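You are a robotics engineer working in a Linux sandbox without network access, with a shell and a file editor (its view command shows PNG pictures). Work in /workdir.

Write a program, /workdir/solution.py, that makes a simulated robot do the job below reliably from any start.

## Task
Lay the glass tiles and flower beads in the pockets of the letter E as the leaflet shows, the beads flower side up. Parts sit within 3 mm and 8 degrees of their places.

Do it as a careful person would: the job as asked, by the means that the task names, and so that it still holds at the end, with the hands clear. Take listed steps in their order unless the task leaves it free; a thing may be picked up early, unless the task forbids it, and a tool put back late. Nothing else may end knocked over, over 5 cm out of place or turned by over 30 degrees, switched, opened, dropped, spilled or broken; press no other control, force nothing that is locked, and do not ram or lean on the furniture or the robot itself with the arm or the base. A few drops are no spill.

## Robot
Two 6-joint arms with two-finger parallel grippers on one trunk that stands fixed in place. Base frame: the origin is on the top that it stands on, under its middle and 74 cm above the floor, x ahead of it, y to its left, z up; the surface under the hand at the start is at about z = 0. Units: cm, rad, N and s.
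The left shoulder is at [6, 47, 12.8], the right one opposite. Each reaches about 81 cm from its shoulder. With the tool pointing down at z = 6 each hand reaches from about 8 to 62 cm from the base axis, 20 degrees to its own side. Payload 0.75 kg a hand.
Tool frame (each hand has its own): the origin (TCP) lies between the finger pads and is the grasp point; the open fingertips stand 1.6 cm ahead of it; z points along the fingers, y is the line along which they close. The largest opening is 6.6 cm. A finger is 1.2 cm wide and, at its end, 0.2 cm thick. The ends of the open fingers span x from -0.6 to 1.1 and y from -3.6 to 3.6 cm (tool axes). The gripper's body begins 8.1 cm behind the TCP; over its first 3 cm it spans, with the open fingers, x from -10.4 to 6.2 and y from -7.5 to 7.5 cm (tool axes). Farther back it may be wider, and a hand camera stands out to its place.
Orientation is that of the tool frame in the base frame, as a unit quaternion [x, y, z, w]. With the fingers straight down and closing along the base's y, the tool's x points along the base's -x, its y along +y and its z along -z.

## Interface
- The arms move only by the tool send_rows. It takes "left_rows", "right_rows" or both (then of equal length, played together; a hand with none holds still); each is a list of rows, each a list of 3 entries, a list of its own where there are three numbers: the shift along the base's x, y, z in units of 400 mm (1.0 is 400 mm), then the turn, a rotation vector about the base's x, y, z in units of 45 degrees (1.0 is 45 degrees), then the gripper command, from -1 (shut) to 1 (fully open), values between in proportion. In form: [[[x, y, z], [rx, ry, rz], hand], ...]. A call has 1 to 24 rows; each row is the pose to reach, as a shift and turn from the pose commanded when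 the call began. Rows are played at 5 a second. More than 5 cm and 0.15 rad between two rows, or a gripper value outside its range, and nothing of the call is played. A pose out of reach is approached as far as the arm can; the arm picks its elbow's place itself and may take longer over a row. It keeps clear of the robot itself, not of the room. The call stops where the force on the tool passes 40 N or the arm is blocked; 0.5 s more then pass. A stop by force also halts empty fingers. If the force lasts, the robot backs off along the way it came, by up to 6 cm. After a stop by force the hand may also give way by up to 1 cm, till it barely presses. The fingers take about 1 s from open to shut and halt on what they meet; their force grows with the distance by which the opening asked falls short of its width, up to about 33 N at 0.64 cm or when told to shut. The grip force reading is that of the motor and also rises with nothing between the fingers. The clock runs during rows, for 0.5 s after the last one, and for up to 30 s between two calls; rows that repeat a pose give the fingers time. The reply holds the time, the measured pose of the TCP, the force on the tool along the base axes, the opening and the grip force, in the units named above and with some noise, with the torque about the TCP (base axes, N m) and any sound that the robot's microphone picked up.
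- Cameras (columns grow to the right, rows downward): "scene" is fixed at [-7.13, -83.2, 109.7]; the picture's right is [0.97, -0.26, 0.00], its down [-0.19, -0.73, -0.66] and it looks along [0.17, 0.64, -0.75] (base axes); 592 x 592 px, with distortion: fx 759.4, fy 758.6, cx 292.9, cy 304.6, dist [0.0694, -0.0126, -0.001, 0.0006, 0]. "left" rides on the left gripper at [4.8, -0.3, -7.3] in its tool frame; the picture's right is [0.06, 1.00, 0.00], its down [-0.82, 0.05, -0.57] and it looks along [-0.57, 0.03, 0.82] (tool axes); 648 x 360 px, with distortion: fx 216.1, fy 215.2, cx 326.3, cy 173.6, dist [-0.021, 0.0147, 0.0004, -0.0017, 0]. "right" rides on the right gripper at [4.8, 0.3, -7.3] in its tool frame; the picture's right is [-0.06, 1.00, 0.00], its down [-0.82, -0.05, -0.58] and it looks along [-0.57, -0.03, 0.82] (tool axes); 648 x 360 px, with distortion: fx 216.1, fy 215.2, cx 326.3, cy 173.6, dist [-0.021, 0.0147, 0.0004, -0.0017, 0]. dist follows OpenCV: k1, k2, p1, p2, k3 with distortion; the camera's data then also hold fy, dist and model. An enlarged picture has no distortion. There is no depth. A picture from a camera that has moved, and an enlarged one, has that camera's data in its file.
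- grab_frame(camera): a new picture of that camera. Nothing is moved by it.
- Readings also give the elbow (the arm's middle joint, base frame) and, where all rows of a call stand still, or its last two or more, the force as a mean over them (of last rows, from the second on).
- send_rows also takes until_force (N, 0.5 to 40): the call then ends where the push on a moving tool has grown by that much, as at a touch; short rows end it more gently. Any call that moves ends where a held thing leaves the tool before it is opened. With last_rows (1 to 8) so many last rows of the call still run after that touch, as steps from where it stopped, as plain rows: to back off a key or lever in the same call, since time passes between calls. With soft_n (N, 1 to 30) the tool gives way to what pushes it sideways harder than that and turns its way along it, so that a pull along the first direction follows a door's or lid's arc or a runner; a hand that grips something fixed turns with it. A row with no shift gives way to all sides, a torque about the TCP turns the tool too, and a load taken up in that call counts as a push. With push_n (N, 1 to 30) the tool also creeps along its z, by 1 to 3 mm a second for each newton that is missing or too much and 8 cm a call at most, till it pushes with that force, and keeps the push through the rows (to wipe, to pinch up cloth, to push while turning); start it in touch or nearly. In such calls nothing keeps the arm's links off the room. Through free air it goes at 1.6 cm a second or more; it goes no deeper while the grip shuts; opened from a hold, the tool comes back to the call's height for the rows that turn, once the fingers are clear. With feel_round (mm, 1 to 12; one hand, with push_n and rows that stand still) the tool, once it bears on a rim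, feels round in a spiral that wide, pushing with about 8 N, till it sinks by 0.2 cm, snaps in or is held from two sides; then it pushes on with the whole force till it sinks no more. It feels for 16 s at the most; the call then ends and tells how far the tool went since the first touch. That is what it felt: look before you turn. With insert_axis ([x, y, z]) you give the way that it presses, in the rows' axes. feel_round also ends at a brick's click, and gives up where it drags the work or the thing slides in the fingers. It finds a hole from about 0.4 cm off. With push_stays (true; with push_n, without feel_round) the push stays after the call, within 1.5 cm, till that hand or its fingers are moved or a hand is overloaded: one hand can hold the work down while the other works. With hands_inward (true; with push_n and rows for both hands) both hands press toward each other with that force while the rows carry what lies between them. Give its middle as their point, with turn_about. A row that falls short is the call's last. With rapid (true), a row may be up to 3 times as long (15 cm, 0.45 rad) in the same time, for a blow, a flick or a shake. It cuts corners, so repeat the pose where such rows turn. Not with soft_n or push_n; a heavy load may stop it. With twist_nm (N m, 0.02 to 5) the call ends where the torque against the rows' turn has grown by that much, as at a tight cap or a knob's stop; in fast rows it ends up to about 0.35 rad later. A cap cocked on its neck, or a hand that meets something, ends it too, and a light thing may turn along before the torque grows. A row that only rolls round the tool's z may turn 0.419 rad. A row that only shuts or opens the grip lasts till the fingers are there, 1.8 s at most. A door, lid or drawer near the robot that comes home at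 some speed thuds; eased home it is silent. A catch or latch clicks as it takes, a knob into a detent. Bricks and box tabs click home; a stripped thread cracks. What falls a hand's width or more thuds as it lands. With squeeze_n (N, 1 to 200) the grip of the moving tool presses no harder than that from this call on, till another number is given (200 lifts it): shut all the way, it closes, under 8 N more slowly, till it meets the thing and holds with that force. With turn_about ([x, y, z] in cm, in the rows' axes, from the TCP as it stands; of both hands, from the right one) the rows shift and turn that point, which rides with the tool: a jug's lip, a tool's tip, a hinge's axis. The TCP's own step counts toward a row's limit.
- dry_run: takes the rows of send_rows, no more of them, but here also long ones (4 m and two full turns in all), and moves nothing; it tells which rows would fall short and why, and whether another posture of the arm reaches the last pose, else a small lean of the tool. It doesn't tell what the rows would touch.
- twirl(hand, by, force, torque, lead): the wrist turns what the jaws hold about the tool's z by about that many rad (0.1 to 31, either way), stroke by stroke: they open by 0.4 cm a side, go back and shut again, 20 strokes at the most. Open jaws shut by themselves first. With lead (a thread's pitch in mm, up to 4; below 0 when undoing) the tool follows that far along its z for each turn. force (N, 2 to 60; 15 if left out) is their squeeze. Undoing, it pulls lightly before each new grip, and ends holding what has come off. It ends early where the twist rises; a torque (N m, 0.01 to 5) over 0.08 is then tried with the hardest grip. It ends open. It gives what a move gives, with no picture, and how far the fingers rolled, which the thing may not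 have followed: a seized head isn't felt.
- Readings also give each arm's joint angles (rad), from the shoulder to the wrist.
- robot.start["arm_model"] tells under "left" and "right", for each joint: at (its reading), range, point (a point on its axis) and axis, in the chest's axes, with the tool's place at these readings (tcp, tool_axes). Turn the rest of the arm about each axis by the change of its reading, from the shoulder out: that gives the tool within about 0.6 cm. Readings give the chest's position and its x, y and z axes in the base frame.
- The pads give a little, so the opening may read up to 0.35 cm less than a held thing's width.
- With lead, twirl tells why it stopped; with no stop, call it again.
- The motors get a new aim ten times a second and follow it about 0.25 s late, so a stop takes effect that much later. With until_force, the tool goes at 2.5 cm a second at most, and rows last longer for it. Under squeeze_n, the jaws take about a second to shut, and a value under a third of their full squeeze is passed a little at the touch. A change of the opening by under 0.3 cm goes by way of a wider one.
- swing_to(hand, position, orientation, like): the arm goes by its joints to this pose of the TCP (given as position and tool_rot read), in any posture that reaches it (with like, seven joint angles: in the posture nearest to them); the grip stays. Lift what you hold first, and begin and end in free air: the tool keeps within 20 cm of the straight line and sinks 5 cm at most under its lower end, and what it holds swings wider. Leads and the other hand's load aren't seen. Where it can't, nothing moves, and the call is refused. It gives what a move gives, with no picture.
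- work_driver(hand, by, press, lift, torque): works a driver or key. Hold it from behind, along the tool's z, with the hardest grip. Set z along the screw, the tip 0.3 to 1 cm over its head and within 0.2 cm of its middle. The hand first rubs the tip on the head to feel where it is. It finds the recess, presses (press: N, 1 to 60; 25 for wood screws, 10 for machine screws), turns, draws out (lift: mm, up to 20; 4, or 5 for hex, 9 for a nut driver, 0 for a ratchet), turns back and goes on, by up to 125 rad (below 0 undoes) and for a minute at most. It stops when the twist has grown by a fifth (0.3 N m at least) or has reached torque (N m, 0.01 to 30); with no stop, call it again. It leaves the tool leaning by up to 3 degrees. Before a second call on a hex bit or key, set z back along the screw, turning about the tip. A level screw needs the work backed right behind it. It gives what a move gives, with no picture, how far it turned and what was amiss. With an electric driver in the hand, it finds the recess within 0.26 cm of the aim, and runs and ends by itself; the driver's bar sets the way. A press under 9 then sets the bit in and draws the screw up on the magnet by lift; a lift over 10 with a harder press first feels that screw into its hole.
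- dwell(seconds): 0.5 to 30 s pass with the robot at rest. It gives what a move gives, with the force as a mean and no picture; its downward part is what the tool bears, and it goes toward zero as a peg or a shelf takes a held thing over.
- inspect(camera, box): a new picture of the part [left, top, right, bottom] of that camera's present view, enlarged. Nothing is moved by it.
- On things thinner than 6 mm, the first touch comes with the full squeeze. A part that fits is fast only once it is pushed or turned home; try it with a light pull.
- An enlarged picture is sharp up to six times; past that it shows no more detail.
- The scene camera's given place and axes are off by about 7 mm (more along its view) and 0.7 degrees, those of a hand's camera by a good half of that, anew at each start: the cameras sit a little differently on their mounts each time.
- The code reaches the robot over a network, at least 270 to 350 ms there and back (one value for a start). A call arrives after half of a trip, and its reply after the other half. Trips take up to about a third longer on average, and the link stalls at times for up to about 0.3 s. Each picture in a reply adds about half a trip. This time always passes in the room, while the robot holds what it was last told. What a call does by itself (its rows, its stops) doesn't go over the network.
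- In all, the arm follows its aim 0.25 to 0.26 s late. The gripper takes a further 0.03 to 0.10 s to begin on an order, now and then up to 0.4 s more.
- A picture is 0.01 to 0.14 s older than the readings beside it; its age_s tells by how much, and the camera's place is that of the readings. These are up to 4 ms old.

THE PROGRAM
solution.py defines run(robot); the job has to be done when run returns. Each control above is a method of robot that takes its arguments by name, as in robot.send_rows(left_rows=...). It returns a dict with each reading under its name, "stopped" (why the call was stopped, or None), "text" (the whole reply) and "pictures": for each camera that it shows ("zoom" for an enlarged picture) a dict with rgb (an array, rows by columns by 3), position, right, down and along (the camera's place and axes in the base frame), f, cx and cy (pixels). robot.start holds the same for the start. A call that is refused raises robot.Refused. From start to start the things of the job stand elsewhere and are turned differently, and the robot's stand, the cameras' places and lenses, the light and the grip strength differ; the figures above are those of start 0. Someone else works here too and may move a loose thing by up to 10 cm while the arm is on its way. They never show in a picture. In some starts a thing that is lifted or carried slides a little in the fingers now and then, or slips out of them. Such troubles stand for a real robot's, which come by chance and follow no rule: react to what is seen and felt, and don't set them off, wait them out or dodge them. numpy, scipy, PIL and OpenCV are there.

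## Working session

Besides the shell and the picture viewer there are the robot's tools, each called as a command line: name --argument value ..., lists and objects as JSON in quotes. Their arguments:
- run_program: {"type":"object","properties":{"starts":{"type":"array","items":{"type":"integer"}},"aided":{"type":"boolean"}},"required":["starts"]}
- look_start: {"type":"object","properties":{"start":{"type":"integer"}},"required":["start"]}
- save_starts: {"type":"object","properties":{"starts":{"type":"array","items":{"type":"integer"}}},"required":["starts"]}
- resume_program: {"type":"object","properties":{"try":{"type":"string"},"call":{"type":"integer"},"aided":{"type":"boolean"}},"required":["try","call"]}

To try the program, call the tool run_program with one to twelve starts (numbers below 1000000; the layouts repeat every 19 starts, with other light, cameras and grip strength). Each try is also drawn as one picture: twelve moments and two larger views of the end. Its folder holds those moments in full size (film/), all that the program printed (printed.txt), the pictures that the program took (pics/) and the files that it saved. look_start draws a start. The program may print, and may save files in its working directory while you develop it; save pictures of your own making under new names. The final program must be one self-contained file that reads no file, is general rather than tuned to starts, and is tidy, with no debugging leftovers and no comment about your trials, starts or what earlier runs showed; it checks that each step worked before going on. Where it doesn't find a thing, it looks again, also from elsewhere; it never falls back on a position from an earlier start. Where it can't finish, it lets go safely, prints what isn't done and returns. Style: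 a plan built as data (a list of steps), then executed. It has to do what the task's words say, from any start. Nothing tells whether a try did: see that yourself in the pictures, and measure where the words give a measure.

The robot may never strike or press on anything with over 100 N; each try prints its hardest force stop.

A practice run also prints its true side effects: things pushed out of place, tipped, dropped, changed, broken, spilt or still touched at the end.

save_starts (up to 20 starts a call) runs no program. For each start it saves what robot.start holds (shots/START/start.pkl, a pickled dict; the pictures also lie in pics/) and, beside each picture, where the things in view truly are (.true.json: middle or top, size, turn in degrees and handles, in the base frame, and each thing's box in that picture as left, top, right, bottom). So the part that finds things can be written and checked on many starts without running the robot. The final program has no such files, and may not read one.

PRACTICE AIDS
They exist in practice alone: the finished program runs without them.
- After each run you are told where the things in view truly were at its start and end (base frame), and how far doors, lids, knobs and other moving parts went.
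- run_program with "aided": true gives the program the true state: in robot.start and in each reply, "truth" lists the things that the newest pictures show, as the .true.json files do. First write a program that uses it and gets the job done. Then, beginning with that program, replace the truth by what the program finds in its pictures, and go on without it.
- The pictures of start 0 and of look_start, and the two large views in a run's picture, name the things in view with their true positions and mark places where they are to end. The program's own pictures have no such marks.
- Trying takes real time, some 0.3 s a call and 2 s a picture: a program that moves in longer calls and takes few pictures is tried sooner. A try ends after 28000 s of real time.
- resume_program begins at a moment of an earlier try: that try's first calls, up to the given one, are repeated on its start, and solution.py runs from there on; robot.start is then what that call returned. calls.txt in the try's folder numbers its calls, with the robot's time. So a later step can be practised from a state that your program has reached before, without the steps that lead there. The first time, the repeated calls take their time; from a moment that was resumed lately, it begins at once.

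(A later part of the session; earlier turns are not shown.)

```bash
cd /workdir && cat dev/p4_arm.py dev/p5_table.py
```

```text
# ------------------------------------------------------------------ the arms

UPPER_ARM, FOREARM, HAND, ELBOW_BEND = 30.59, 30.0, 19.97, 0.196
JOINT_LOW = np.array([-2.9, -1.7, ELBOW_BEND + 0.3, -2.9, 0.3, -2.9])
JOINT_HIGH = np.array([2.9, 1.19, 3.05, 2.9, 2.15, 2.9])
VIEW_ERRORS = np.array([0.08, 0.08, 0.05, 0.003, 0.003, 0.008])
USUAL_ERRORS = np.array([0.014, 0.008, 0.008, 0.025, 0.025, 0.07, 0.1, 0.1, 0.1, 0.006, 0.006, 0.006])
WIDEST, SHUT = 6.6, 0.0
WIDE_BOX, CLOSE_BOX, AHEAD_BOX = [114, 0, 534, 233], [204, 60, 444, 193], [204, 12, 444, 145]


class Trouble(Exception):
    """Something did not go as planned, and the step has to be taken afresh."""


def between(a, b, longest):
    """Evenly spaced poses after a, up to b."""
    move, turn = b[:3, 3] - a[:3, 3], rotvec(b[:3, :3] @ a[:3, :3].T)
    count = int(max(norm(move) / longest, norm(turn) / 0.148)) + 1
    return [pose(Rotation.from_rotvec(turn * s).as_matrix() @ a[:3, :3], a[:3, 3] + move * s)
            for s in np.arange(1, count + 1) / count]


class Arm:
    """One arm. Poses are those of the tip frame, corrected by the arm's calibration."""

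    def __init__(self, robot, side):
        self.robot, self.side, self.sign = robot, side, 1 if side == 'right' else -1
        self.reading = robot.start
        model, chest = robot.start['arm_model'][side], np.array(robot.start['chest position'])
        self.shoulder = chest + model['point'][1]
        tool = pose(Rotation.from_matrix(np.transpose(model['tool_axes'])).as_matrix(), chest + model['tcp'])
        self.tool_in_camera = inv(Picture(robot.start['pictures'][side]).pose) @ tool
        self.tip_in_camera = self.tool_in_camera @ TIP
        self.errors, self.views, self.letter = np.zeros(12), [], None
        self.slack = np.zeros(6)
        self.aimed_axes = tool[:3, :3]
        self.opening = self.width = WIDEST

    # kinematics

    def forward(self, q):
        waist, upper, fore = rot_z(self.sign * q[0]), q[1] + ELBOW_BEND, q[1] + q[2]
        R = waist @ rot_y(fore) @ rot_z(self.sign * q[3]) @ rot_y(q[4]) @ rot_z(self.sign * q[5])
        wrist = UPPER_ARM * rot_y(upper)[:, 2] + FOREARM * rot_y(fore)[:, 2]
        return pose(R, self.shoulder + waist @ wrist + HAND * R[:, 2])

    def joints(self, tool):
        x, y, z = wrist = tool[:3, 3] - HAND * tool[:3, 2] - self.shoulder
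        waist = np.arctan2(y, x)
        elbow = np.arccos(np.clip((wrist @ wrist - UPPER_ARM ** 2 - FOREARM ** 2) / (2 * UPPER_ARM * FOREARM), -1, 1))
        upper = np.arctan2(np.hypot(x, y), z) - np.arctan2(FOREARM * np.sin(elbow), UPPER_ARM + FOREARM * np.cos(elbow))
        M = (rot_z(waist) @ rot_y(upper + elbow)).T @ tool[:3, :3]
        return np.array([self.sign * waist, upper - ELBOW_BEND, elbow + ELBOW_BEND, self.sign * np.arctan2(M[1, 2], M[0, 2]),
                         np.arccos(np.clip(M[2, 2], -1, 1)), self.sign * np.arctan2(M[2, 1], -M[2, 0])])

    def tip_from(self, tool, errors=None):
        """Where the fingertips truly are when the tool is read at this pose."""
        errors = self.errors if errors is None else errors
        q = self.joints(tool)
        return self.forward(q + errors[:6]) @ inv(self.forward(q)) @ tool @ TIP @ twist(errors[6:])

    def tool_for(self, tip):
        tool = tip @ inv(TIP)
        for _ in range(3):
            tool = tip @ inv(self.tip_from(tool)) @ tool
        return tool

    def strain(self, tip):
        """How awkward a pose is: it grows as the arm stretches and the wrist rolls. Out of reach it is infinite."""
        q = self.joints(tip @ inv(TIP)) - self.errors[:6]
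        if np.any((q < JOINT_LOW) | (q > JOINT_HIGH)):
            return np.inf
        return 4 * max(0, JOINT_LOW[2] + 0.35 - q[2]) + 0.15 * q[5] ** 2 + 0.3 * q[3] ** 2

    def polar(self, tip):
        """A pose as distance and bearing from the shoulder, height, turn from that bearing, and lean."""
        x, y = (tip[:3, 3] - self.shoulder)[:2]
        axis = rot_z(-yaw_of(tip)) @ tip[:3, 2]
        bearing = np.arctan2(y, x)
        return np.array([np.hypot(x, y), bearing, tip[2, 3], wrap(yaw_of(tip) - bearing), np.arctan2(axis[0], -axis[2])])

    def from_polar(self, out, bearing, z, turn, lean):
        return pointing([*self.shoulder[:2] + out * rot_z(bearing)[:2, 0], z], bearing + turn, lean)

    # readings

    def tool(self):
        return pose(Rotation.from_quat(self.reading[self.side + '_tool_rot']).as_matrix(),
                    self.reading[self.side + '_position'])

    def tip(self):
        return self.tip_from(self.tool())

    def holding(self):
        return self.opening == SHUT and self.width > 0.8

    def look(self, box):
        """An enlarged picture from the hand's camera, with its calibrated pose."""
        reply = self.robot.inspect(camera=self.side, box=box)
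        pic = Picture(reply['pictures']['zoom'])
        pic.tool = pic.pose @ self.tool_in_camera
        pic.pose = self.tip_from(pic.tool) @ inv(self.tip_in_camera)
        pic.fingers = [carry(self.tip_in_camera, body) for body in finger_bodies(self.width)]
        keep(pic, self, reply)  # DEV
        return pic

    # motion

    def dead_band(self, tool):
        """How far each joint trails its aim because of friction."""
        out = norm((tool[:3, 3] - self.shoulder)[:2])
        return np.array([2.2, 0.3 * out, 7.0, 2.5, 3.0, 2.0]) / 1000

    def aim(self):
        return pose(self.aimed_axes, self.forward(self.joints(self.tool()) + self.slack)[:3, 3])

    def rows(self, base, aims):
        grip, rows, last = 2 * self.opening / WIDEST - 1, [], np.zeros(3)
        for T in aims:
            turn = rotvec(T[:3, :3] @ base[:3, :3].T)
            last = turn if norm(turn - last) < np.pi else turn * (1 - 2 * np.pi / norm(turn))
            rows.append([((T[:3, 3] - base[:3, 3]) / 40).tolist(), (last / (np.pi / 4)).tolist(), grip])
        return {self.side + '_rows': rows}

    def can_follow(self, tips):
        """Whether the robot can pass these poses without meeting itself."""
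        picks = np.unique(np.linspace(0, len(tips) - 1, 24).round().astype(int))
        try:
            reply = self.robot.dry_run(**self.rows(self.aim(), [self.tool_for(tips[k]) for k in picks]))
        except self.robot.Refused:
            return False
        if 'every row is in reach' not in reply['text']: log('dry', reply['text'][:300])  # DEV
        return 'every row is in reach' in reply['text']

    def send(self, aims, touching=False):
        """Play tool poses, and keep track of where in its dead band each joint stands."""
        before, last, slack = self.joints(self.tool()), self.aim(), self.slack
        first, loaded = self.joints(last), self.holding() and self.width < 2.6
        self.reading = self.robot.send_rows(**self.rows(last, aims))
        self.width = self.reading[self.side + '_grip_width']
        DEV['clock'] = self.reading['clock']  # DEV
        band = self.dead_band(self.tool()) + 0.03 * touching
        if np.abs(self.joints(aims[-1]) - first).max() < 0.15:
            slack = np.clip(slack + self.joints(aims[-1]) - first - (self.joints(self.tool()) - before), -band, band)
        else:
            for a, b in zip([last] + aims, aims):
                slack = np.clip(slack + self.joints(b) - self.joints(a), -band, band)
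        self.slack, self.aimed_axes = slack, aims[-1][:3, :3]
        short = np.abs(untwist(inv(aims[-1]) @ self.tool()) / [3, 3, 3, 0.09, 0.09, 0.09]).max() > 1
        stopped = self.reading['stopped']
        if short or stopped:
            log('SHORT', untwist(inv(aims[-1]) @ self.tool()), stopped, self.reading['text'][:300])  # DEV
            if not stopped:
                self.reading = self.robot.send_rows(**self.rows(aims[-1], aims[-2::-1] + [last]))
            self.aimed_axes, self.slack = self.tool()[:3, :3], np.zeros(6)
            raise Trouble(stopped or 'the hand did not get where it was sent')
        if loaded and not self.holding():
            raise Trouble('the part has slipped out')

    def step(self, tip, turn=False, touching=False):
        """A short straight move; without turn the hand keeps the axes that it was last told."""
        start, goal = self.aim(), self.tool_for(tip)
        now = self.joints(self.tool())
        axes = goal[:3, :3] @ self.tool()[:3, :3].T @ start[:3, :3] if turn else start[:3, :3]
        band, aim, wanted = self.dead_band(goal), pose(axes, goal[:3, 3]), (goal @ TIP)[:3, 3]
        bias = now + self.slack - self.joints(start)
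        miss = (self.forward(now) @ TIP)[:3, 3] - (self.tool() @ TIP)[:3, 3]
        trials = []
        for _ in range(40):
            asked = self.joints(aim) + bias
            short = wanted + miss - (self.forward(np.clip(now, asked - band, asked + band)) @ TIP)[:3, 3]
            trials.append((norm(short), aim))
            aim = pose(axes, np.clip(aim[:3, 3] + 0.8 * short, goal[:3, 3] - 2, goal[:3, 3] + 2))
        aim = min(trials, key=lambda trial: trial[0])[1]
        aims = between(start, aim, 1.5)[:23]
        self.send(aims + aims[-1:], touching)
        log('   step', (tip[:3, 3] - self.tip()[:3, 3]) * 10, 'turn' * bool(turn), 'touch' * bool(touching))  # DEV

    def settle(self, tip, across, up, tries):
        """Step until the fingertips are this near to their place."""
        for _ in range(tries):
            miss = tip[:3, 3] - self.tip()[:3, 3]
            if norm(miss[:2]) < across and abs(miss[2]) < up:
                break
            self.step(tip)

    def follow(self, tips):
        """Move along a chain of tip poses."""
        aims = [self.tool_for(tip) for tip in tips + tips[-1:]]
        while aims:
            rows = [self.aim()]
            while aims and len(rows) < 22 and norm(rotvec(rows[-1][:3, :3] @ rows[0][:3, :3].T)) < 2.4:
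                rows += between(rows[-1], aims.pop(0), 4.9)
            self.send(rows[1:25])

    def sweep(self, goal):
        """Swing straight to a polar pose, high above the table."""
        start = self.polar(self.tip())
        self.follow([self.from_polar(*start + share * (goal - start)) for share in np.linspace(0.1, 1, 10)])

    def grip(self, opening):
        """Open or shut the fingers. To shut them, the arm is aimed at where it stands, so that it does not creep."""
        self.opening = opening
        self.send([pose(self.aimed_axes, self.tool()[:3, 3]) if opening == SHUT else self.aim()] * 2, touching=True)

    def still_holding(self):
        """Read the fingers afresh."""
        self.width = self.robot.dwell(seconds=0.5)[self.side + '_grip_width']
        return self.holding()


def fit_errors(arms, letter):
    """Fit the arms' errors to their views of the letter. Gives the letter's pose, or None if the views disagree."""
    def misses(x):
        back, errors = inv(flat(x[0], x[1], LETTER_TOP, x[2])), x[3:].reshape(len(arms), -1)
        offs = [untwist(back @ arm.tip_from(tool, own) @ inv(arm.tip_in_camera) @ seen)
                for arm, own in zip(arms, errors) for tool, seen in arm.views]
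        return np.r_[(offs / VIEW_ERRORS).ravel(), (errors / USUAL_ERRORS).ravel()]
    first = np.r_[letter[:2, 3], yaw_of(letter), np.ravel([arm.errors for arm in arms])]
    best = least_squares(misses, first, x_scale=np.r_[1, 1, 0.1, np.tile(USUAL_ERRORS, len(arms))])
    log('calibrate', len(arms), best.x[:3], best.x[3:].reshape(len(arms), -1)[:, :6].ravel() * 1000, np.abs(best.fun).max())  # DEV
    if np.abs(best.fun).max() > 6:
        return None
    for arm, own in zip(arms, best.x[3:].reshape(len(arms), -1)):
        arm.errors = own
    return flat(best.x[0], best.x[1], LETTER_TOP, best.x[2])


# ------------------------------------------------------------------ what stands on the table

GRIP_HEIGHT, CRUISE = 0.62, 5.8
ROOMY, NARROW = 3.7, 2.9
LEAN_RANGE = np.radians([-33, 43])
# The robot's own body as capsules: two ends, the radius, and the radius that the arms refuse to enter.
ROBOT_BODY = [((0, 0, -9), (0, 0, 1), 4.6, 4.6), ((0, 0, 5), (-12, 0, 56), 2.6, 2.6),
              ((6, 47, 0), (6, 47, 13), 7.0, 9.4), ((6, -47, 0), (6, -47, 13), 7.0, 9.4)]


class Part:
    """A loose part. Until it is measured from close by, its turn is unknown and its colour a guess."""

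    def __init__(self, colour, at):
        self.colour, self.pose, self.measured, self.failures = colour, at, False, 0
        self.tray = None       # the pose of a tray that stands beside it
        self.shunned = []      # the yaws of the holds that have failed on it
        self.seen = None       # its pose in the frame of the camera that measured it last
        self.arm = None        # the arm that holds it
        self.astray = False    # whether it has fallen, and may lie tilted or on the letter
        self.upright = True    # whether any flower is on top
        self.ready = False     # whether it is held so that it can go straight into its pocket

    @property
    def shape(self):
        return shape_of(self.colour)

    @property
    def held(self):
        """Its pose in the tip frame of the hand that holds it."""
        return inv(self.arm.tip_in_camera) @ self.seen

    @property
    def lean(self):
        """The lean of the holding hand at which it is level."""
        return np.arctan2(-self.held[0, 2], -self.held[2, 2])

    def held_well(self):
        """Whether the hand stays clear of the letter when it sets the part into a pocket."""
        lowest = carry(inv(self.held), hand_points(2 * PART_HALF)[0])[:, 2].min()
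        return lowest > POCKET_DEPTH - 0.2 and LEAN_RANGE[0] - 0.08 < self.lean < LEAN_RANGE[1]

    def shuns(self, hold):
        """How often the fingers have failed to close on it from about this direction."""
        return sum(abs(wrap(yaw_of(hold.tip) - yaw, np.pi)) < 0.6 for yaw in self.shunned)

    def distance(self, xy):
        return norm(self.pose[:2, 3] - xy[:2])


@lru_cache
def hand_points(opening):
    """Points on the fingers, the camera and the gripper's body in the tip frame, and the room that each wants."""
    fingers = [(x, side * (opening / 2 + y), -back) for back in (0, 0.4, 0.9, 1.5, 2.2, 3, 4.5, 7) for side in (1, -1)
               for x in (-0.5 - 0.37 * back, 0, 0.5 + 0.2 * back) for y in (0.1 * back, 0.15 + 0.455 * back)]
    body = grid(np.linspace(-10.85, 5.75, 7), np.linspace(-7.5, 7.5, 5), [-9.65])
    camera = [(x, y, z) for x, z in ((6.3, -7.5), (7.7, -9.55)) for y in (-2.3, 0, 2.3)]
    points = np.vstack([fingers, camera, body, body[::2] - [0, 0, 4], body[::2] * [0.7, 0.7, 2.3]])
    return points, np.minimum(0.3 - 0.12 * points[:, 2], 1.5)


def grip_pose(place, yaw, lean, offset):
    """Where the fingertips go to hold a part whose underside is at this place, offset ahead of its middle."""
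    centre = carry(place, [0, 0, PART_HIGH / 2]) + offset * rot_z(yaw)[:, 0]
    return pointing(centre + [0, 0, GRIP_HEIGHT - PART_HIGH / 2 + 0.25 * abs(np.sin(lean))], yaw, lean)


class Table:
    """What is known of the letter, the leaflet and the parts."""

    def __init__(self):
        self.letter = self.leaflet = None
        self.loose, self.filled = [], []

    def seat(self, pocket):
        """The pose of a part that sits in a pocket."""
        return self.letter @ seat_in_letter(pocket)

    def holds(self, pocket, place):
        """Whether a part at this place sits in a pocket."""
        offset = inv(self.seat(pocket)) @ place
        return norm(offset[:3, 3]) < 0.3 and tilt_of(offset) < 0.09

    def can_lie(self, place, shape):
        """Whether a part could lie like this: neither in the air, nor inside the letter or a part in its pocket."""
        middle = carry(inv(self.letter) @ place, [0, 0, PART_HIGH / 2])
        return (-0.5 < carry(place, shape.corners)[:, 2].min() < LETTER_TOP + (0.3 if tilt_of(place) > 0.09 else 1.1)
                and not any(np.all((bar.min(0) < middle) & (middle < bar.max(0) - [0, 0, 0.3])) for bar in LETTER_BARS)
                and all(norm(middle - pocket_at(pocket)) > 1 for pocket in self.filled))

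    def places(self, colour):
        """The poses of the parts of a colour that are in their pockets or have been measured on the table."""
        return ([self.seat(pocket) for pocket in self.filled if COLOURS[pocket] == colour]
                + [part.pose for part in self.loose if part.colour == colour and part.measured])

    def from_letter(self, spot):
        return norm(np.maximum(np.abs(carry(inv(self.letter), spot))[:2] - OUTLINE.max(0)[:2], 0))

    def room(self, spot):
        """The distance from a point on the table to the nearest part or to the letter."""
        return min([self.from_letter(spot) + PART_HALF] + [part.distance(spot) for part in self.loose])

    def covered(self, pic, letter=True):
        """The pixels in which no loose part is looked for."""
        camera = inv(pic.pose)
        bodies = [carry(camera @ self.leaflet, LEAFLET + np.sign(LEAFLET - [5, 0, 0]) * [0.7, 1.2, 1.2])]
        bodies += [carry(camera, 1.1 * radius * circle(12) + centre)
                   for a, b, radius, _ in ROBOT_BODY for centre in np.linspace(a, b, 24) if centre[2] > -1]
        if letter:
            bodies += [carry(camera @ self.letter, bar + 0.3 * np.sign(bar - bar.mean(0))) for bar in LETTER_BARS]
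            bodies += [carry(camera @ self.seat(pocket), 1.2 * TILE.corners) for pocket in self.filled]
        return pic.mask(bodies + pic.fingers, 3)

    def strays(self, pic, colour, near):
        """Points on the lines of sight on which a picture may show a part of this colour that is not accounted for."""
        known = [carry(inv(pic.pose) @ place, 1.05 * TILE.corners) for place in self.places(colour)]
        return Overview(pic, LETTER_TOP, 0.2, self.covered(pic, letter=False) | pic.mask(known)).patches(colour, near)

    def obstacles(self, but=None, letter=True):
        """A function that tells how badly a hand lacks room: 0 not at all, 1 when it touches something."""
        boxes = [(self.letter @ shift(*bar.mean(0)), np.ptp(bar, axis=0) / 2) for bar in LETTER_BARS if letter]
        boxes += [(self.seat(pocket), (PART_HALF, PART_HALF, PART_HIGH)) for pocket in self.filled]
        boxes += [(part.pose, (PART_HALF, PART_HALF, PART_HIGH) if part.measured else (1.3, 1.3, 1.4))
                  for part in self.loose if part is not but]
        boxes.append((np.eye(4), (200, 200, 0)))
        if but and but.tray is not None:
            boxes.append((but.tray, (TRAY_HALF, TRAY_HALF, TRAY_HIGH + but.pose[2, 3])))
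        frames, halves = np.array([inv(T) for T, _ in boxes]), np.array([half for _, half in boxes])
        slope = np.array([-LEAFLET_HIGH, LEAFLET_RUN]) / np.hypot(LEAFLET_HIGH, LEAFLET_RUN)
        leaflet = inv(self.leaflet)

        def lack(tip, opening):
            points, wanted = hand_points(opening)
            points = carry(tip, points)
            beyond = np.abs(points @ frames[:, :3, :3].transpose(0, 2, 1) + frames[:, None, :3, 3]) - halves[:, None]
            gaps = [(norm(np.maximum(beyond, 0), axis=-1) + np.minimum(beyond.max(-1), 0)).min(0)]
            x, y, z = carry(leaflet, points).T
            gaps.append(np.max([slope @ [x, z], np.abs(y) - LEAFLET_HALF, x - LEAFLET_DEEP, z - LEAFLET_HIGH], 0) - 0.5)
            for a, b, _, radius in ROBOT_BODY:
                axis = np.subtract(b, a)
                foot = a + np.clip((points - a) @ axis / (axis @ axis), 0, 1)[:, None] * axis
                gaps.append(np.maximum(norm(points - foot, axis=1) - radius, -0.15))
            gap = np.min(gaps, 0)
            return max(0, np.max(1 - gap / np.where(gap > 0, wanted, 0.3)))
        return lack


# ------------------------------------------------------------------ choosing poses and routes

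LEANS = {np.radians(degrees): cost for degrees, cost in
         ((0, 0), (12, 0.6), (-12, 0.7), (22, 1.5), (-22, 1.6), (32, 3.0), (-32, 3.0))}
RELAY_COST, NO_WAY = 6.0, 1000.0
Hold = namedtuple('Hold', 'cost arm tip opening lean offset')


def pose_cost(arm, tip, opening, lack):
    strain = max(arm.strain(tip), arm.strain(shift(z=max(CRUISE - tip[2, 3], 0)) @ tip))
    if np.isinf(strain):
        return np.inf
    tight = lack(tip, opening)
    return strain + 4 * tight ** 2 if tight < 1.7 else np.inf


def rated(arm, tip, lack, lean=0.0, offset=0.0):
    """A hold with its cost, and with the opening that leaves the fingers enough room."""
    cost, opening = pose_cost(arm, tip, ROOMY, lack), ROOMY
    if cost > 1.2 and np.isfinite(arm.strain(tip)):
        cost, opening = min((cost, opening), (pose_cost(arm, tip, NARROW, lack) + 0.6, NARROW))
    return Hold(cost + LEANS[lean] / 2 + 2 * abs(offset), arm, tip, opening, lean, offset)


def easiest(options):
    return sorted((hold for hold in options if np.isfinite(hold.cost)), key=lambda hold: hold.cost)


def turns(period):
    return np.arange(0, 2 * np.pi - 0.01, period)


def holds(arms, place, period, lack, offsets=(0,)):
    """Every way to have the fingers round a part at this place, the easiest first."""
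    return easiest(rated(arm, grip_pose(place, yaw_of(place) + turn, lean, offset), lack, lean, offset)
                   for arm, lean, turn, offset in product(arms, LEANS, turns(period), offsets))


def puts(part, place, lack, tilt=0.0):
    """Every way to have a held part on a place, level or tilted, the easiest first."""
    resting = pose(rot_y(tilt), (0, 0, -carry(pose(rot_y(tilt)), part.shape.corners)[:, 2].min()))
    return easiest(rated(part.arm, place @ flat(0, 0, 0, turn) @ resting @ inv(part.held), lack)
                   for turn in turns(part.shape.period))


def pairs(picks, drops):
    """The picks and drops that suit each other, with their cost, the easiest first."""
    return sorted(((pick.cost + drop.cost, pick, drop) for pick, drop in product(picks, drops)
                   if pick.arm is drop.arm and pick.lean == drop.lean), key=lambda pair: pair[0])


def effort(picks, drops):
    """The cost of the best way from a place to a pocket, with or without a stop on the table."""
    if not picks or not drops:
        return NO_WAY
    return min([picks[0].cost + drops[0].cost + RELAY_COST] + [cost for cost, _, _ in pairs(picks, drops)[:1]])


def routes(arm, goal, lack):
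    """Chains of poses to a goal: up, round the shoulder and down. The roomiest comes first."""
    start, end = arm.polar(arm.tip()), arm.polar(goal)
    near = norm((arm.tip() - goal)[:2, 3]) < 12
    found = []
    for lift, (inner, outer) in product((0, 7, 15), ((0, 99), (22, 99), (22, 40), (26, 26))):
        raised = [np.r_[p[:2], max(p[2], CRUISE + lift), p[3:]] for p in (start, end)]
        drawn = [np.r_[np.clip(p[0], inner, outer), p[1:]] for p in raised]
        corners, chain, aloft = [start, raised[0], drawn[0], drawn[1], raised[1], end], [], []
        for leg, (a, b) in enumerate(zip(corners, corners[1:])):
            d = b - a
            size = max(norm([d[0], d[1] * max(a[0], b[0]), d[2]]) / 4.4, np.hypot(d[1] + d[3], d[4]) / 0.14)
            if size > 0.05:
                poses = [arm.from_polar(*a + d * s) for s in np.linspace(0, 1, int(size) + 2)[1:]]
                chain += poses + poses[-1:]
                aloft += poses if 0 < leg < 4 else []
        if all(np.isfinite(arm.strain(tip)) for tip in aloft):
            tight = max([lack(shift(z=-0.7) @ tip, max(arm.opening, 2.2)) for tip in aloft[:-1]], default=0)
            found.append((5 * tight + 0.02 * len(chain), chain[:-1] or [goal]))
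            if tight == 0 and (near or len(found) > 3):
                break
    return [chain for cost, chain in sorted(found, key=lambda route: route[0]) if cost < 10]


def viewpoints(arm, target, height, turn, slant, lack):
    """Poses from which the hand's camera sees a point, the easiest first."""
    x, y = (target - arm.shoulder)[:2]
    found = []
    for lean, more, lift in product(np.radians([0, 15, -15, 22, 30, -30]), (0, 0.5, -0.5, 1.2, -1.2, 2, -2), (0, 5)):
        hand = pointing([0, 0, height + lift], np.arctan2(y, x) + turn + more, lean)
        camera, sight = (hand @ inv(arm.tip_in_camera))[:3, 3], hand[:3, :3] @ [-0.2, 0, 1]
        tip = shift(*(target - camera - sight * (target[2] - camera[2]) / sight[2])) @ hand
        cost = pose_cost(arm, tip, WIDEST, lack) + (2 + 4 * slant) * abs(lean - slant) + abs(more) + 0.15 * lift
        found.append((cost + 0.3 * max(0, 20 - arm.polar(tip)[0]), tip))
    return [view for view in sorted(found, key=lambda view: view[0]) if np.isfinite(view[0])]
```

```bash
cd /workdir && cat dev/p6_job.py dev/p9_dev.py build.py
```

```text
# ------------------------------------------------------------------ the job

LEAFLET_STEPS = [('green', [(0, 0), (0, 2), (3, 2), (6, 0), (6, 2)]),
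                 ('yellow', [(0, 1), (2, 0), (4, 0), (6, 1)]),
                 ('blue', [(3, 0), (3, 3)]), ('red', [(0, 3), (6, 3)]),
                 ('white', [(1, 0), (3, 1), (5, 0)])]
COLOURS = {pocket: colour for colour, pockets in LEAFLET_STEPS for pocket in pockets}
REST = np.array([25, 0, 24, 0, 0])
ASLANT = np.radians(22)


class Job:
    def __init__(self, robot):
        self.robot, self.table = robot, Table()
        self.arms = [Arm(robot, 'left'), Arm(robot, 'right')]
        self.scenes, self.scene_error = [], np.eye(4)
        self.empty_spots = []     # where a hand looked for a part in vain
        self.searches = 0         # how often the whole table has been searched in vain
        self.last_place = None    # where a part was that has been moved
        self.lost = None          # the colour of a part that has fallen or sits badly, and about where it is
        self.load = None          # the part that is held
        self.reviewed = []        # the pockets that have passed the last check
        self.trouble = None       # what has gone wrong and still has to be recovered from
        DEV['job'] = self  # DEV

    # moving

    def travel(self, arm, tip):
        """Move to a pose by a free route, if there is one."""
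        for chain in routes(arm, tip, self.table.obstacles())[:3]:
            if arm.can_follow(chain):
                arm.follow(chain)
                log('   went', arm.side, arm.polar(tip), len(chain), (tip - arm.tip())[:3, 3] * 10)  # DEV
                return True
        log('   no route', arm.side, arm.polar(tip))  # DEV
        return False

    def park(self, arm):
        rest = arm.from_polar(*REST)
        if norm((arm.tip() - rest)[:3, 3]) > 4 and not self.travel(arm, rest):
            raise Trouble('the arm has no way back')

    def go(self, arm, tip):
        self.park(self.arms[arm is self.arms[0]])
        return self.travel(arm, tip)

    def view(self, arms, target, height, turn=0.0, slant=0.0, box=WIDE_BOX):
        """Take a picture of a point from above or aslant, with whichever of these hands does it best."""
        lack = self.table.obstacles()
        options = [(cost, arm, tip) for arm in arms for cost, tip in viewpoints(arm, target, height, turn, slant, lack)]
        for _, arm, tip in sorted(options, key=lambda option: option[0])[:8]:
            arm.opening = SHUT if arm.holding() else WIDEST
            if self.go(arm, tip):
                return arm.look(box)
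        raise Trouble('no hand can look there')

    def scene(self):
        high, wide = self.robot.start['pictures']['scene']['rgb'].shape[:2]
        pic = Picture(self.robot.inspect(camera='scene', box=[0, 0, wide, high])['pictures']['zoom'])
        pic.pose = self.scene_error @ pic.pose
        keep(pic)  # DEV
        return pic

    # finding the letter and the leaflet

    def find_letter(self, pic, least):
        """Search a whole picture for the letter."""
        hidden = self.hand_mask(pic)
        fits = [fit_letter(pic, inv(pic.pose) @ guess, 1.0, hidden, self.table.filled) for guess in letter_guesses(pic, hidden)]
        fit = max(fits, key=lambda fit: fit.found * fit.share)
        log('find letter', fit.found, fit.share, deg(pic.grounded(fit.pose, LETTER_TOP)))  # DEV
        if fit.share < least or fit.found < 80:
            return False
        self.table.letter = pic.grounded(fit.pose, LETTER_TOP)
        return True

    def hand_mask(self, pic):
        """The pixels that the fingers and what they hold cover."""
        held = [carry(self.load.seen, 1.05 * self.load.shape.corners)] if self.load and pic.fingers else []
        return pic.mask(pic.fingers + held, 3)

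    def track_letter(self, pic, doubt):
        """The letter's pose in a hand's picture, or None if it is not where it was."""
        guess, hidden = inv(pic.pose) @ self.table.letter, self.hand_mask(pic)
        fit = (seek_letter if doubt > 1.5 else fit_letter)(pic, guess, doubt, hidden, self.table.filled)
        if fit.share < 0.8 and doubt < 1.5:
            fit = fit_letter(pic, guess, 1.5, hidden, self.table.filled)
        log('  letter', fit.found, fit.share, deg(inv(self.table.letter) @ pic.pose @ fit.pose))  # DEV
        if fit.share < 0.65 or fit.found < 25 or apart(pic.pose @ fit.pose, self.table.letter) > max(1.8, doubt - 2.2):
            return None
        self.table.letter = pic.grounded(fit.pose, LETTER_TOP)
        return fit.pose

    def sight_letter(self, pic, arm, doubt):
        """The letter's pose in a hand's picture. If it is gone, it is looked for from high up and with the scene camera."""
        seen = self.track_letter(pic, doubt)
        if seen is not None:
            return seen
        for turn in (0, 1.0, -1.0):
            if self.find_letter(self.view([arm], self.table.letter[:3, 3], 20, turn), 0.7):
                raise Trouble('the letter had been moved')
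            self.park(arm)
            if self.find_letter(self.scene(), 0.5):
                raise Trouble('the letter had been moved')
        raise Trouble('the letter is not to be seen')

    def overviews(self):
        """Pictures of the whole table: the scene camera's, then the hands' from high up."""
        yield self.scenes[-1]
        for arm in self.arms:
            for lean in (0, 0.4):
                arm.sweep([38, 0.9 * arm.sign, 30, 0, lean])
                yield arm.look(WIDE_BOX)
            arm.sweep(REST)

    def get_bearings(self):
        """Draw the arms back, and find the letter and the leaflet behind it."""
        self.scenes.append(self.scene())
        for arm in self.arms:
            arm.sweep(REST)
        self.scenes.append(self.scene())
        table = self.table
        for pic in self.overviews():
            if table.letter is None:
                self.find_letter(pic, 0.5)
            if table.letter is not None and table.leaflet is None:
                fit = fit_leaflet(pic, inv(pic.pose) @ shift(*table.letter[:2, 3] + [18, 0]), 20, self.hand_mask(pic))
                log('leaflet', fit.found, fit.share, deg(level(pic.pose @ fit.pose, 0)))  # DEV
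                if fit.found > 50 and fit.share > 0.4:
                    table.leaflet = level(pic.pose @ fit.pose, 0)
            if table.leaflet is not None:
                return
        raise Trouble('the letter or the leaflet is not to be seen')

    def calibrate(self, arm):
        """Learn from three views of the letter where the fingertips and the camera truly are."""
        views, fingers, usual = [], [], arm.tool_in_camera @ TIP
        for height, turn in ((11, 0), (9, -0.8), (7, 0.8)):
            pic = self.view([arm], self.table.letter[:3, 3], height, turn * arm.sign)
            fit = fit_fingers(pic, usual, arm.width)
            if fit.share > 0.7:
                fingers.append(untwist(inv(usual) @ fit.pose))
            log('  fingers', fit.share, deg(inv(usual) @ fit.pose))  # DEV
            views.append((pic.tool, self.sight_letter(pic, arm, 6)))
        if not fingers:
            raise Trouble('the fingertips are not to be seen')
        arm.tip_in_camera = usual @ twist(np.median(fingers, 0))
        arm.views = views
        letter = fit_errors([arm], self.table.letter)
        if letter is None:
            raise Trouble('the views of the letter do not agree')
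        self.table.letter = arm.letter = letter

    def match_hands(self):
        """Make the two arms agree on where the letter is. One that saw it before it was moved looks again."""
        for arm in self.arms:
            self.sight_letter(self.view([arm], self.table.letter[:3, 3], 9), arm, 6)
            log('  again', deg(inv(arm.letter) @ self.table.letter))  # DEV
            if apart(self.table.letter, arm.letter) > 0.5 or abs(yaw_of(inv(arm.letter) @ self.table.letter)) > 0.03:
                self.calibrate(arm)
        letter = fit_errors(self.arms, self.table.letter)
        self.table.letter = self.table.letter if letter is None else letter
        log('  letter at', deg(self.table.letter))  # DEV

    # finding the parts

    def take_stock(self):
        """Set the scene camera right by the letter, and list the parts that it shows."""
        for arm in self.arms:
            self.park(arm)
        table, pic = self.table, self.scene()
        fit = fit_letter(pic, inv(pic.pose) @ table.letter, 3.0, self.hand_mask(pic))
        seen = pic.grounded(fit.pose, LETTER_TOP)
        log('scene letter', fit.found, fit.share, deg(inv(table.letter) @ seen))  # DEV
        if fit.share > 0.6 and apart(table.letter, seen) < 3.5:
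            self.scene_error = shift(*(table.letter - seen)[:2, 3])
            table.leaflet = self.scene_error @ table.leaflet
        self.scenes[1:] = [pic]
        for pic in self.scenes[::-1]:
            pic.pose = self.scene_error @ pic.pose
            self.note_parts(pic)
        log('stock', self.scene_error[:2, 3], len(self.table.loose))  # DEV

    def note_parts(self, pic, spared=None):
        """Bring the list of loose parts up to date with a picture. A spared part stays on it, seen or not."""
        table = self.table
        view = Overview(pic, 0.9, 0.25, table.covered(pic) | self.hand_mask(pic))
        spots = [(xy, colour) for xy, colour in view.spots() if min(norm(xy - arm.shoulder[:2]) for arm in self.arms) < 72]
        for xy, colour in spots:
            part = min(table.loose, key=lambda part: part.distance(xy), default=None)
            if part is None or part.distance(xy) > 2.4:
                doubtful = colour == 'white' or not pic.fingers
                if not doubtful or all(norm(xy - empty) > 2.4 for empty in self.empty_spots):
                    table.loose.append(Part(colour, shift(*xy)))
                    log('  new part', colour, xy)  # DEV
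            elif pic.fingers and view.shows(xy, 1.2) and (not part.measured or part.colour == 'white' != colour):
                part.pose, part.measured = shift(*xy), False
                part.colour = part.colour if colour == 'white' else colour
        for part in table.loose[:]:
            unseen = part is not spared and all(part.distance(xy) > 2.4 for xy, _ in spots)
            if pic.fingers and not part.measured and unseen and view.shows(part.pose[:2, 3], 3.0):
                self.strike_off(part)

    def strike_off(self, part):
        log('  gone', part.colour, part.pose[:2, 3])  # DEV
        self.table.loose.remove(part)
        self.empty_spots.append(part.pose[:2, 3])

    def listed(self, colour):
        return [part for part in self.table.loose if part.colour == colour]

    def search(self, colour):
        """Look over the table until a loose part of this colour turns up. After a search in vain, the views differ."""
        offset, askance = 6 * rot_z(2.4 * self.searches)[0] * bool(self.searches), 0.8 * np.sin(2 * self.searches)
        targets = [(self.last_place, 16, turn) for turn in (0, 1.5, -1.5) if self.last_place is not None]
        targets += [(spot + offset, 22, askance) for spot in grid([22, 36, 6, 50], [12, 35, -12, -35], [0])]
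        targets += [(part.pose[:3, 3], 10, askance) for part in self.table.loose if not part.measured]
        self.last_place = None
        for number, (target, height, turn) in enumerate(targets):
            log('NOTE search', colour, target)  # DEV
            try:
                self.note_parts(self.view(self.arms, target, height, turn))
            except Trouble:
                self.recover()
            if number % 4 == 0 and not self.listed(colour):
                self.note_parts(self.scene())
            if self.listed(colour):
                return
        self.searches += 1
        self.empty_spots, self.lost = [], (colour, self.table.letter[:3, 3])
        raise Trouble(f'no {colour} part is to be seen')

    def measure(self, pic, part, doubt):
        """Fit a loose part in a hand's picture. Tells whether it is there and of the colour that it seemed to have."""
        hidden, guess = pic.mask(pic.fingers, 2), inv(pic.pose) @ part.pose
        if part.measured:
            spans, shapes = (doubt, doubt, doubt / 2, 0.12), [part.shape]
        else:
            spans, shapes, guess = (1.0, 1.0, 0, np.pi / 4), [TILE, BEAD], guess @ shift(z=0.2)
        fits = [(fit_part(pic, guess, shape, spans, hidden), shape) for shape in shapes]
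        fit, shape = max(fits, key=lambda pair: pair[0].score)
        if not part.astray and part.pose[2, 3] < LETTER_TOP / 2:
            fit = fit_lying(pic, fit, shape, hidden)
        colour = part_colour(pic, fit.pose, shape, hidden)
        log('  part', part.colour, colour, np.array([(f.share, f.score) for f, _ in fits]).ravel(), deg(inv(part.pose) @ pic.pose @ fit.pose), 'at', (pic.pose @ fit.pose)[:3, 3], abs(petals(pic, fit.pose)))  # DEV
        log('  outlined', fit.share, outlined(pic, fit.pose, shape, hidden))  # DEV
        if fit.share + outlined(pic, fit.pose, shape, hidden) < 1.2 or not colour or shape is not shape_of(colour):
            self.last_place = part.pose[:3, 3]
            if part.astray or any(part.distance(spot) < 1.5 for spot in self.empty_spots):
                self.lost = part.colour, self.last_place
            self.strike_off(part)
            return False
        turn = np.angle(petals(pic, fit.pose)) / 8 if shape.round and not part.astray else 0
        part.seen = fit.pose @ flat(0, 0, 0, turn)
        part.pose = pic.pose @ part.seen if part.astray else level(pic.pose @ part.seen)
        expected, part.colour, part.measured = part.colour, colour, True
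        return colour == expected

    def find_lost(self):
        """Look for the part that has fallen or sits badly. It may lie anyhow, and on the letter too."""
        (colour, near), table, self.lost = self.lost, self.table, None
        for height, turn in ((10, 0), (20, 1.5)):
            pic = self.view(self.arms, np.r_[near[:2], LETTER_TOP], height, turn)
            if apart(shift(*near), table.letter) < 20:
                self.track_letter(pic, 1.0)
            for middle in table.strays(pic, colour, near):
                part = self.examine(colour, middle)
                if part:
                    return part
        self.last_place = near * [1, 1, 0]

    def examine(self, colour, middle):
        """Fit a part of any attitude in two close pictures."""
        table, shape, found = self.table, shape_of(colour), []
        pics = [self.view(self.arms, middle, 6.5, turn, ASLANT / 2, AHEAD_BOX) for turn in (1.2, -1.2)]
        for pic, second in (pics, pics[::-1]):
            hidden, hidden_second = pic.mask(pic.fingers, 2), second.mask(second.fingers, 2)
            sight = next((spot for spot in table.strays(pic, colour, middle) if norm(spot - middle) < 2.5), middle)
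            for fit in fit_anyhow(pic, inv(pic.pose) @ shift(*sight), shape, hidden):
                place = pic.pose @ fit.pose
< truncated lines 281-409 >
...pi)) @ part.held))  # DEV
        arm.step(shift(z=2.5) @ arm.tip())
        self.check_load()

    def check_load(self):
        """Make sure that the part is still held, and see how it sits in the fingers."""
        part = self.load
        if not part.arm.holding():
            raise Trouble('the part is not in the fingers')
        pic = part.arm.look(CLOSE_BOX)
        fit = fit_held(pic, part.seen, part.shape, pic.mask(pic.fingers, 1))
        log('  held', part.arm.width, fit.share, fit.score, deg(inv(part.seen) @ fit.pose))  # DEV
        if fit.share > 0.55:
            part.seen = fit.pose
        elif not part.arm.still_holding():
            raise Trouble('the part has slipped out')
        if fit.share <= 0.55 or not part.held_well():
            part.ready = False
            log('NOTE poor hold')  # DEV
        log('  grip height', deg(pose(rot_y(np.pi)) @ part.held))  # DEV

    def carrying_look(self):
        """A wide picture from the carrying hand. If the part has slid in the fingers, it is measured afresh."""
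        part, arm = self.load, self.load.arm
        pic = arm.look(WIDE_BOX)
        fit = fit_edges(pic, part.seen, part.shape.sunk.details, (0.2, 0.1, 0.005, 0.005, 0.005, 0.03), (3, 2, 2), 0.02,
                        hidden=pic.mask(pic.fingers, 1))
        log('  still', arm.width, fit.share, fit.score, deg(inv(part.seen) @ fit.pose))  # DEV
        if not arm.holding() or fit.share < 0.65 or norm((fit.pose - part.seen)[:3, 3]) > 0.05:
            self.check_load()
        return pic

    def bringing(self, place, height, turn=True):
        """The tip pose that brings the held part to a height over a place."""
        held = self.load.held
        axes = place if turn else self.load.arm.tip() @ held
        return pose(axes[:3, :3], place[:3, 3] + [0, 0, height]) @ inv(held)

    def sight_pocket(self, pocket, doubt):
        """The pose of a pocket's seat as the carrying hand sees it, and the held part's pose in that seat's frame."""
        part, arm = self.load, self.load.arm
        pic = self.carrying_look()
        letter = self.sight_letter(pic, arm, doubt)
        seat = turned_like(pic.pose @ letter @ seat_in_letter(pocket), yaw_of(pic.pose @ part.seen), part.shape.period)
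        miss = untwist(inv(seat) @ pic.pose @ part.seen)
        log('  MISS', miss * [10, 10, 10, 57.3, 57.3, 57.3], arm.reading[arm.side + '_ft_force'])  # DEV
        return seat, miss

    def insert(self, pocket):
        """Carry the held part over its pocket, line it up by sight, set it in and let go."""
        part, arm, lack = self.load, self.load.arm, self.table.obstacles(letter=False)
        options = puts(part, self.table.seat(pocket), lack)[:4]
        put = next((put for put in options if self.go(arm, shift(z=2.2) @ put.tip)), None)
        lean, lowered, bias = part.lean, 0, np.zeros(2)
        if put: log('drop', pocket, arm.polar(put.tip), put.cost, put.opening)  # DEV
        for attempt in range(20 if put else 0):
            seat, miss = self.sight_pocket(pocket, 0.5 if attempt else 4)
            height, askew = miss[2], norm(miss[3:])
            if not part.ready:
                return
            if lowered and height + PART_HALF * norm(miss[3:5]) < 0.32 and np.abs(miss[:2]).max() < 0.17:
                if height > 0.1:
                    arm.step(self.bringing(seat, -0.03, turn=False), touching=True)
                self.release(put.opening)
                self.table.filled.append(pocket)
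                if not self.seated(arm.look(WIDE_BOX), [pocket]):
                    self.confirm(pocket)
                return
            if abs(part.lean - lean) > 0.1:
                raise Trouble('the part has swung in the fingers')
            if lowered and height < POCKET_DEPTH + 0.08:      # it rests on the rim: aim off the other way
                bias = np.clip(0.7 * bias - 0.5 * miss[:2], -0.09, 0.09)
                log('  bias', bias * 10)  # DEV
            seat, off = seat @ shift(*bias), np.abs(miss[:2] - bias).max()
            aligned = off < (0.105 if attempt < 8 else 0.14) and askew < 0.05 and height < 1.1
            lowered = lowered + 1 if aligned and lowered < 2 else 0
            if lowered:
                arm.step(self.bringing(seat, 0.22 - 0.12 * lowered, turn=False), touching=True)
            elif askew > 0.05 or off > 0.45 or height > 2:
                arm.step(self.bringing(seat, 1.45), turn=True)
            else:
                arm.step(self.bringing(seat, 0.75, turn=False))
        part.ready = False
        raise Trouble('the part does not go into its pocket')

    def release(self, opening):
        arm, self.load = self.load.arm, None
        arm.grip(opening)
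        arm.step(shift(z=2.4) @ arm.tip())

    def free_places(self, drops, tilt, lack):
        """Spots on the bare table for the held part, each with the way to put it there. The handiest come first."""
        part, arm, table = self.load, self.load.arm, self.table
        ground, options = Overview(self.scenes[-1], 0, 0.25, table.covered(self.scenes[-1])), []
        spots = [spot for spot in grid(np.arange(10, 45, 3.0), np.arange(-36, 37, 3.0), [0])
                 if lack(pointing(spot + [0, 0, GRIP_HEIGHT], 0), WIDEST) < 0.1 and table.room(spot) > 5.5]
        middle = np.mean([arm.shoulder] + [drop.arm.shoulder for drop in drops[:1]], 0) * [0, 0.45, 0] + [18, 0, 0]
        for spot in sorted(spots, key=lambda spot: norm(spot - middle)):
            place = flat(*spot, yaw_of(table.letter))
            for put in puts(part, place, lack, tilt)[:1] if len(options) < 24 and ground.plain(spot[:2]) else []:
                onward = effort(holds(self.arms, place, part.shape.period, lack), drops) if drops else 0
                options.append((put.cost + onward, spot, put))
        return [(spot, put) for _, spot, put in sorted(options, key=lambda option: option[0])]

    def set_down(self, pocket=None):
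        """Lay the held part on the table, from where it goes well into its pocket; failing that, where it came from."""
        part, arm, table, lack = self.load, self.load.arm, self.table, self.table.obstacles()
        tilt = part.lean - np.clip(part.lean, *LEAN_RANGE)
        options = [(spot, put, 4.5) for spot, put in self.free_places(self.drops(pocket) if pocket else [], tilt, lack)[:8]]
        options += [(part.pose[:3, 3], put, 2.8) for put in puts(part, level(part.pose), lack, tilt)[:2]]
        for spot, put, room in options:
            log('set down', spot, arm.polar(put.tip), tilt)  # DEV
            place = put.tip @ part.held
            above = [shift(z=6) @ put.tip @ shift(x=back) for back in (3, 0)]
            if not any(np.isfinite(arm.strain(tip)) and self.go(arm, tip) for tip in above):
                continue
            self.note_parts(self.carrying_look())
            if table.room(spot) > room and self.go(arm, self.bringing(place, 1.5)):
                arm.step(self.bringing(place, 0.7), turn=True)
                for height in (0, -0.2):
                    arm.step(self.bringing(place, height, turn=False), touching=True)
                log('  put', (arm.tip() @ part.held)[:3, 3])  # DEV
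                table.loose.append(Part(part.colour, level(arm.tip() @ part.held, 0)))
                return self.release(ROOMY)
        raise Trouble('there is no room to lay the part down')

    # checking

    def seated(self, pic, pockets):
        """Those of these pockets in which a picture shows the right part, lying flat and with any flower up."""
        letter, hidden, good = self.track_letter(pic, 0.5), pic.mask(pic.fingers, 2), []
        for pocket in pockets if letter is not None else []:
            seat, shape = letter @ seat_in_letter(pocket), shape_of(COLOURS[pocket])
            uv = pic.pixels(carry(seat, shape.corners))
            if not pic.inside(uv).all() or np.mean(sample(hidden, uv)) > 0.3:
                continue
            fit = fit_seated(pic, seat, shape, hidden)
            log('SEATED?', pocket, np.array(DEV['seat'][:2]), *([part_colour(pic, fit.pose, shape, hidden), fit.share, deg(inv(seat) @ fit.pose), abs(petals(pic, fit.pose))] if fit else []))  # DEV
            if (fit and fit.share > 0.6 and np.abs(untwist(inv(seat) @ fit.pose) / [0.17, 0.17, 1, 1, 1, 0.12]).max() < 1
                    and part_colour(pic, fit.pose, shape, hidden) == COLOURS[pocket] and face_up(pic, fit.pose, shape)):
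                good.append(pocket)
        return good

    def confirm(self, pocket):
        """Look at a filled pocket from several sides. If the part sits badly, the pocket counts as empty again."""
        for turn in (0, 1.2, -1.2):
            log('NOTE unconfirmed', pocket)  # DEV
            top = carry(self.table.seat(pocket), [0, 0, PART_HIGH])
            if self.seated(self.view(self.arms, top, 5.5, turn, ASLANT), [pocket]):
                return
        self.table.filled.remove(pocket)
        self.lost = COLOURS[pocket], self.table.seat(pocket)[:3, 3]
        raise Trouble('the part does not sit in its pocket')

    # the steps

    def fill(self, pocket):
        """Get the right part into a pocket, by way of the table if one hand cannot do it alone."""
        for _ in range(10):
            if pocket in self.table.filled:
                return
            if not self.load:
                self.fetch(pocket)
            elif self.load.ready and self.load.colour == COLOURS[pocket]:
                self.insert(pocket)
            else:
                self.set_down(pocket)
        raise Trouble('the pocket is still empty')

    def review(self):
        """Look over all the pockets once more."""
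        table = self.table
        for row in (0, 3, 6):
            pic = self.view(self.arms, carry(table.letter, pocket_at((row, 1.5))), 7, slant=ASLANT / 2)
            self.reviewed += self.seated(pic, [pocket for pocket in table.filled if pocket not in self.reviewed])

    def put_right(self, pocket):
        """Take a closer look at a pocket that did not pass the review, and fill it if need be."""
        if pocket in self.table.filled and pocket not in self.reviewed:
            self.confirm(pocket)
        self.fill(pocket)

    def empty_hands(self):
        if self.load:
            self.set_down()

    def recover(self):
        """After a trouble: note a lost part, and lift the hands clear."""
        self.trouble = None
        if self.load and not self.load.arm.still_holding():
            self.lost, self.load = (self.load.colour, self.load.arm.tip()[:3, 3]), None
        for arm in self.arms:
            if arm.tip()[2, 3] < CRUISE - 0.5:
                try:
                    arm.step(shift(z=CRUISE - arm.tip()[2, 3]) @ arm.tip())
                except (Trouble, self.robot.Refused):
                    continue


# ------------------------------------------------------------------ the plan

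Step = namedtuple('Step', 'stage name action args')


def make_plan(job):
    """The steps in their order. If the preparing fails, the work is left out, but never the ending."""
    return ([Step('prepare', 'find the letter and the leaflet', job.get_bearings, ())]
            + [Step('prepare', f'calibrate the {arm.side} hand', job.calibrate, (arm,)) for arm in job.arms]
            + [Step('prepare', 'match the two hands', job.match_hands, ()),
               Step('prepare', 'list the parts', job.take_stock, ())]
            + [Step('work', f'lay {describe(pocket)}', job.fill, (pocket,)) for pocket in COLOURS]
            + [Step('work', 'review the pockets', job.review, ())]
            + [Step('work', f'put right {describe(pocket)}', job.put_right, (pocket,)) for pocket in COLOURS]
            + [Step('end', 'empty the hands', job.empty_hands, ())]
            + [Step('end', f'draw the {arm.side} hand back', job.park, (arm,)) for arm in job.arms])


def describe(pocket):
    kind = 'bead' if COLOURS[pocket] in BEADS else 'tile'
    return f'the {COLOURS[pocket]} {kind} of row {pocket[0] + 1}, column {pocket[1] + 1}'


def carry_out(job, step):
    """Take a step, afresh after each trouble. Tells whether it has succeeded."""
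    for _ in range(6):
        try:
            if job.trouble:
                job.recover()
            step.action(*step.args)
            return True
        except Exception as trouble:
            log('TROUBLE', trouble, '' if isinstance(trouble, Trouble) else 'Traceback ' + traceback.format_exc())  # DEV
            job.trouble = trouble
    print(f'Could not {step.name}: {job.trouble}.')
    return False


def run(robot):
    job, prepared = Job(robot), True
    for step in make_plan(job):
        if prepared or step.stage == 'end':
            log('=====', step.name)  # DEV
            if not carry_out(job, step) and step.stage == 'prepare':
                prepared = False
    for pocket in COLOURS:
        if pocket not in job.table.filled:
            print(f'Not done: {describe(pocket)} does not sit in its pocket.')


import pickle, time, traceback
DEV = dict(clock=0.0, pics=[], job=None, t0=time.process_time())
np.set_printoptions(precision=2, suppress=True, linewidth=200)


def log(*args):
    text = ' '.join('%.2f' % a if isinstance(a, float) else str(a) for a in args)
    with open('log.txt', 'a') as f:
        f.write('%6.1f p%d %s\n' % (DEV['clock'], len(DEV['pics']) - 1, text))


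def keep(pic, arm=None, reply={}):
    t = DEV['job'].table
    e = dict(f=pic.f, centre=pic.centre, pose=pic.pose.copy(), letter=t.letter, leaflet=t.leaflet, filled=list(t.filled),
             loose=[(p.colour, p.pose, p.measured) for p in t.loose], clock=DEV['clock'])
    if arm:
        e.update(side=arm.side, tool=pic.tool, tip=pic.pose @ arm.tip_in_camera, tic=arm.tip_in_camera, width=arm.width, errors=arm.errors,
                 seen=DEV['job'].load.seen if DEV['job'].load else None, truth=reply.get('truth'))
        if len(DEV['pics']) == 3: log('reply keys', list(reply))
    DEV['pics'].append(e)
    if len(DEV['pics']) % 10 == 0:
        dump()


def dump():
    pickle.dump(DEV['pics'], open('log.pkl', 'wb'))


def deg(T):
    return untwist(T) * [10, 10, 10, 57.3, 57.3, 57.3]


real_run = run


def run(robot):
    try:
        real_run(robot)
    except Exception:
        log(traceback.format_exc())
        print(traceback.format_exc()[-900:])
    log('cpu', time.process_time() - DEV['t0'])
    dump()
import sys,re
final='final' in sys.argv
parts='p0_head p1_geom p2_vision p3_models p3b_parts p4_arm p5_table p6_job'.split()
text='\n\n\n'.join(open(f'/workdir/dev/{p}.py').read().strip('\n') for p in parts)+'\n'
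if final:
    text=''.join(l for l in text.splitlines(True) if not l.rstrip().endswith('# DEV'))
else:
    text+=open('/workdir/dev/p9_dev.py').read()
    for a in sys.argv[1:]:
        if a.endswith('.py'): text+='\n'+open(a).read()
compile(text,'solution.py','exec')
open('/workdir/solution.py','w').write(text)
print(len(text.splitlines()),'lines')
```

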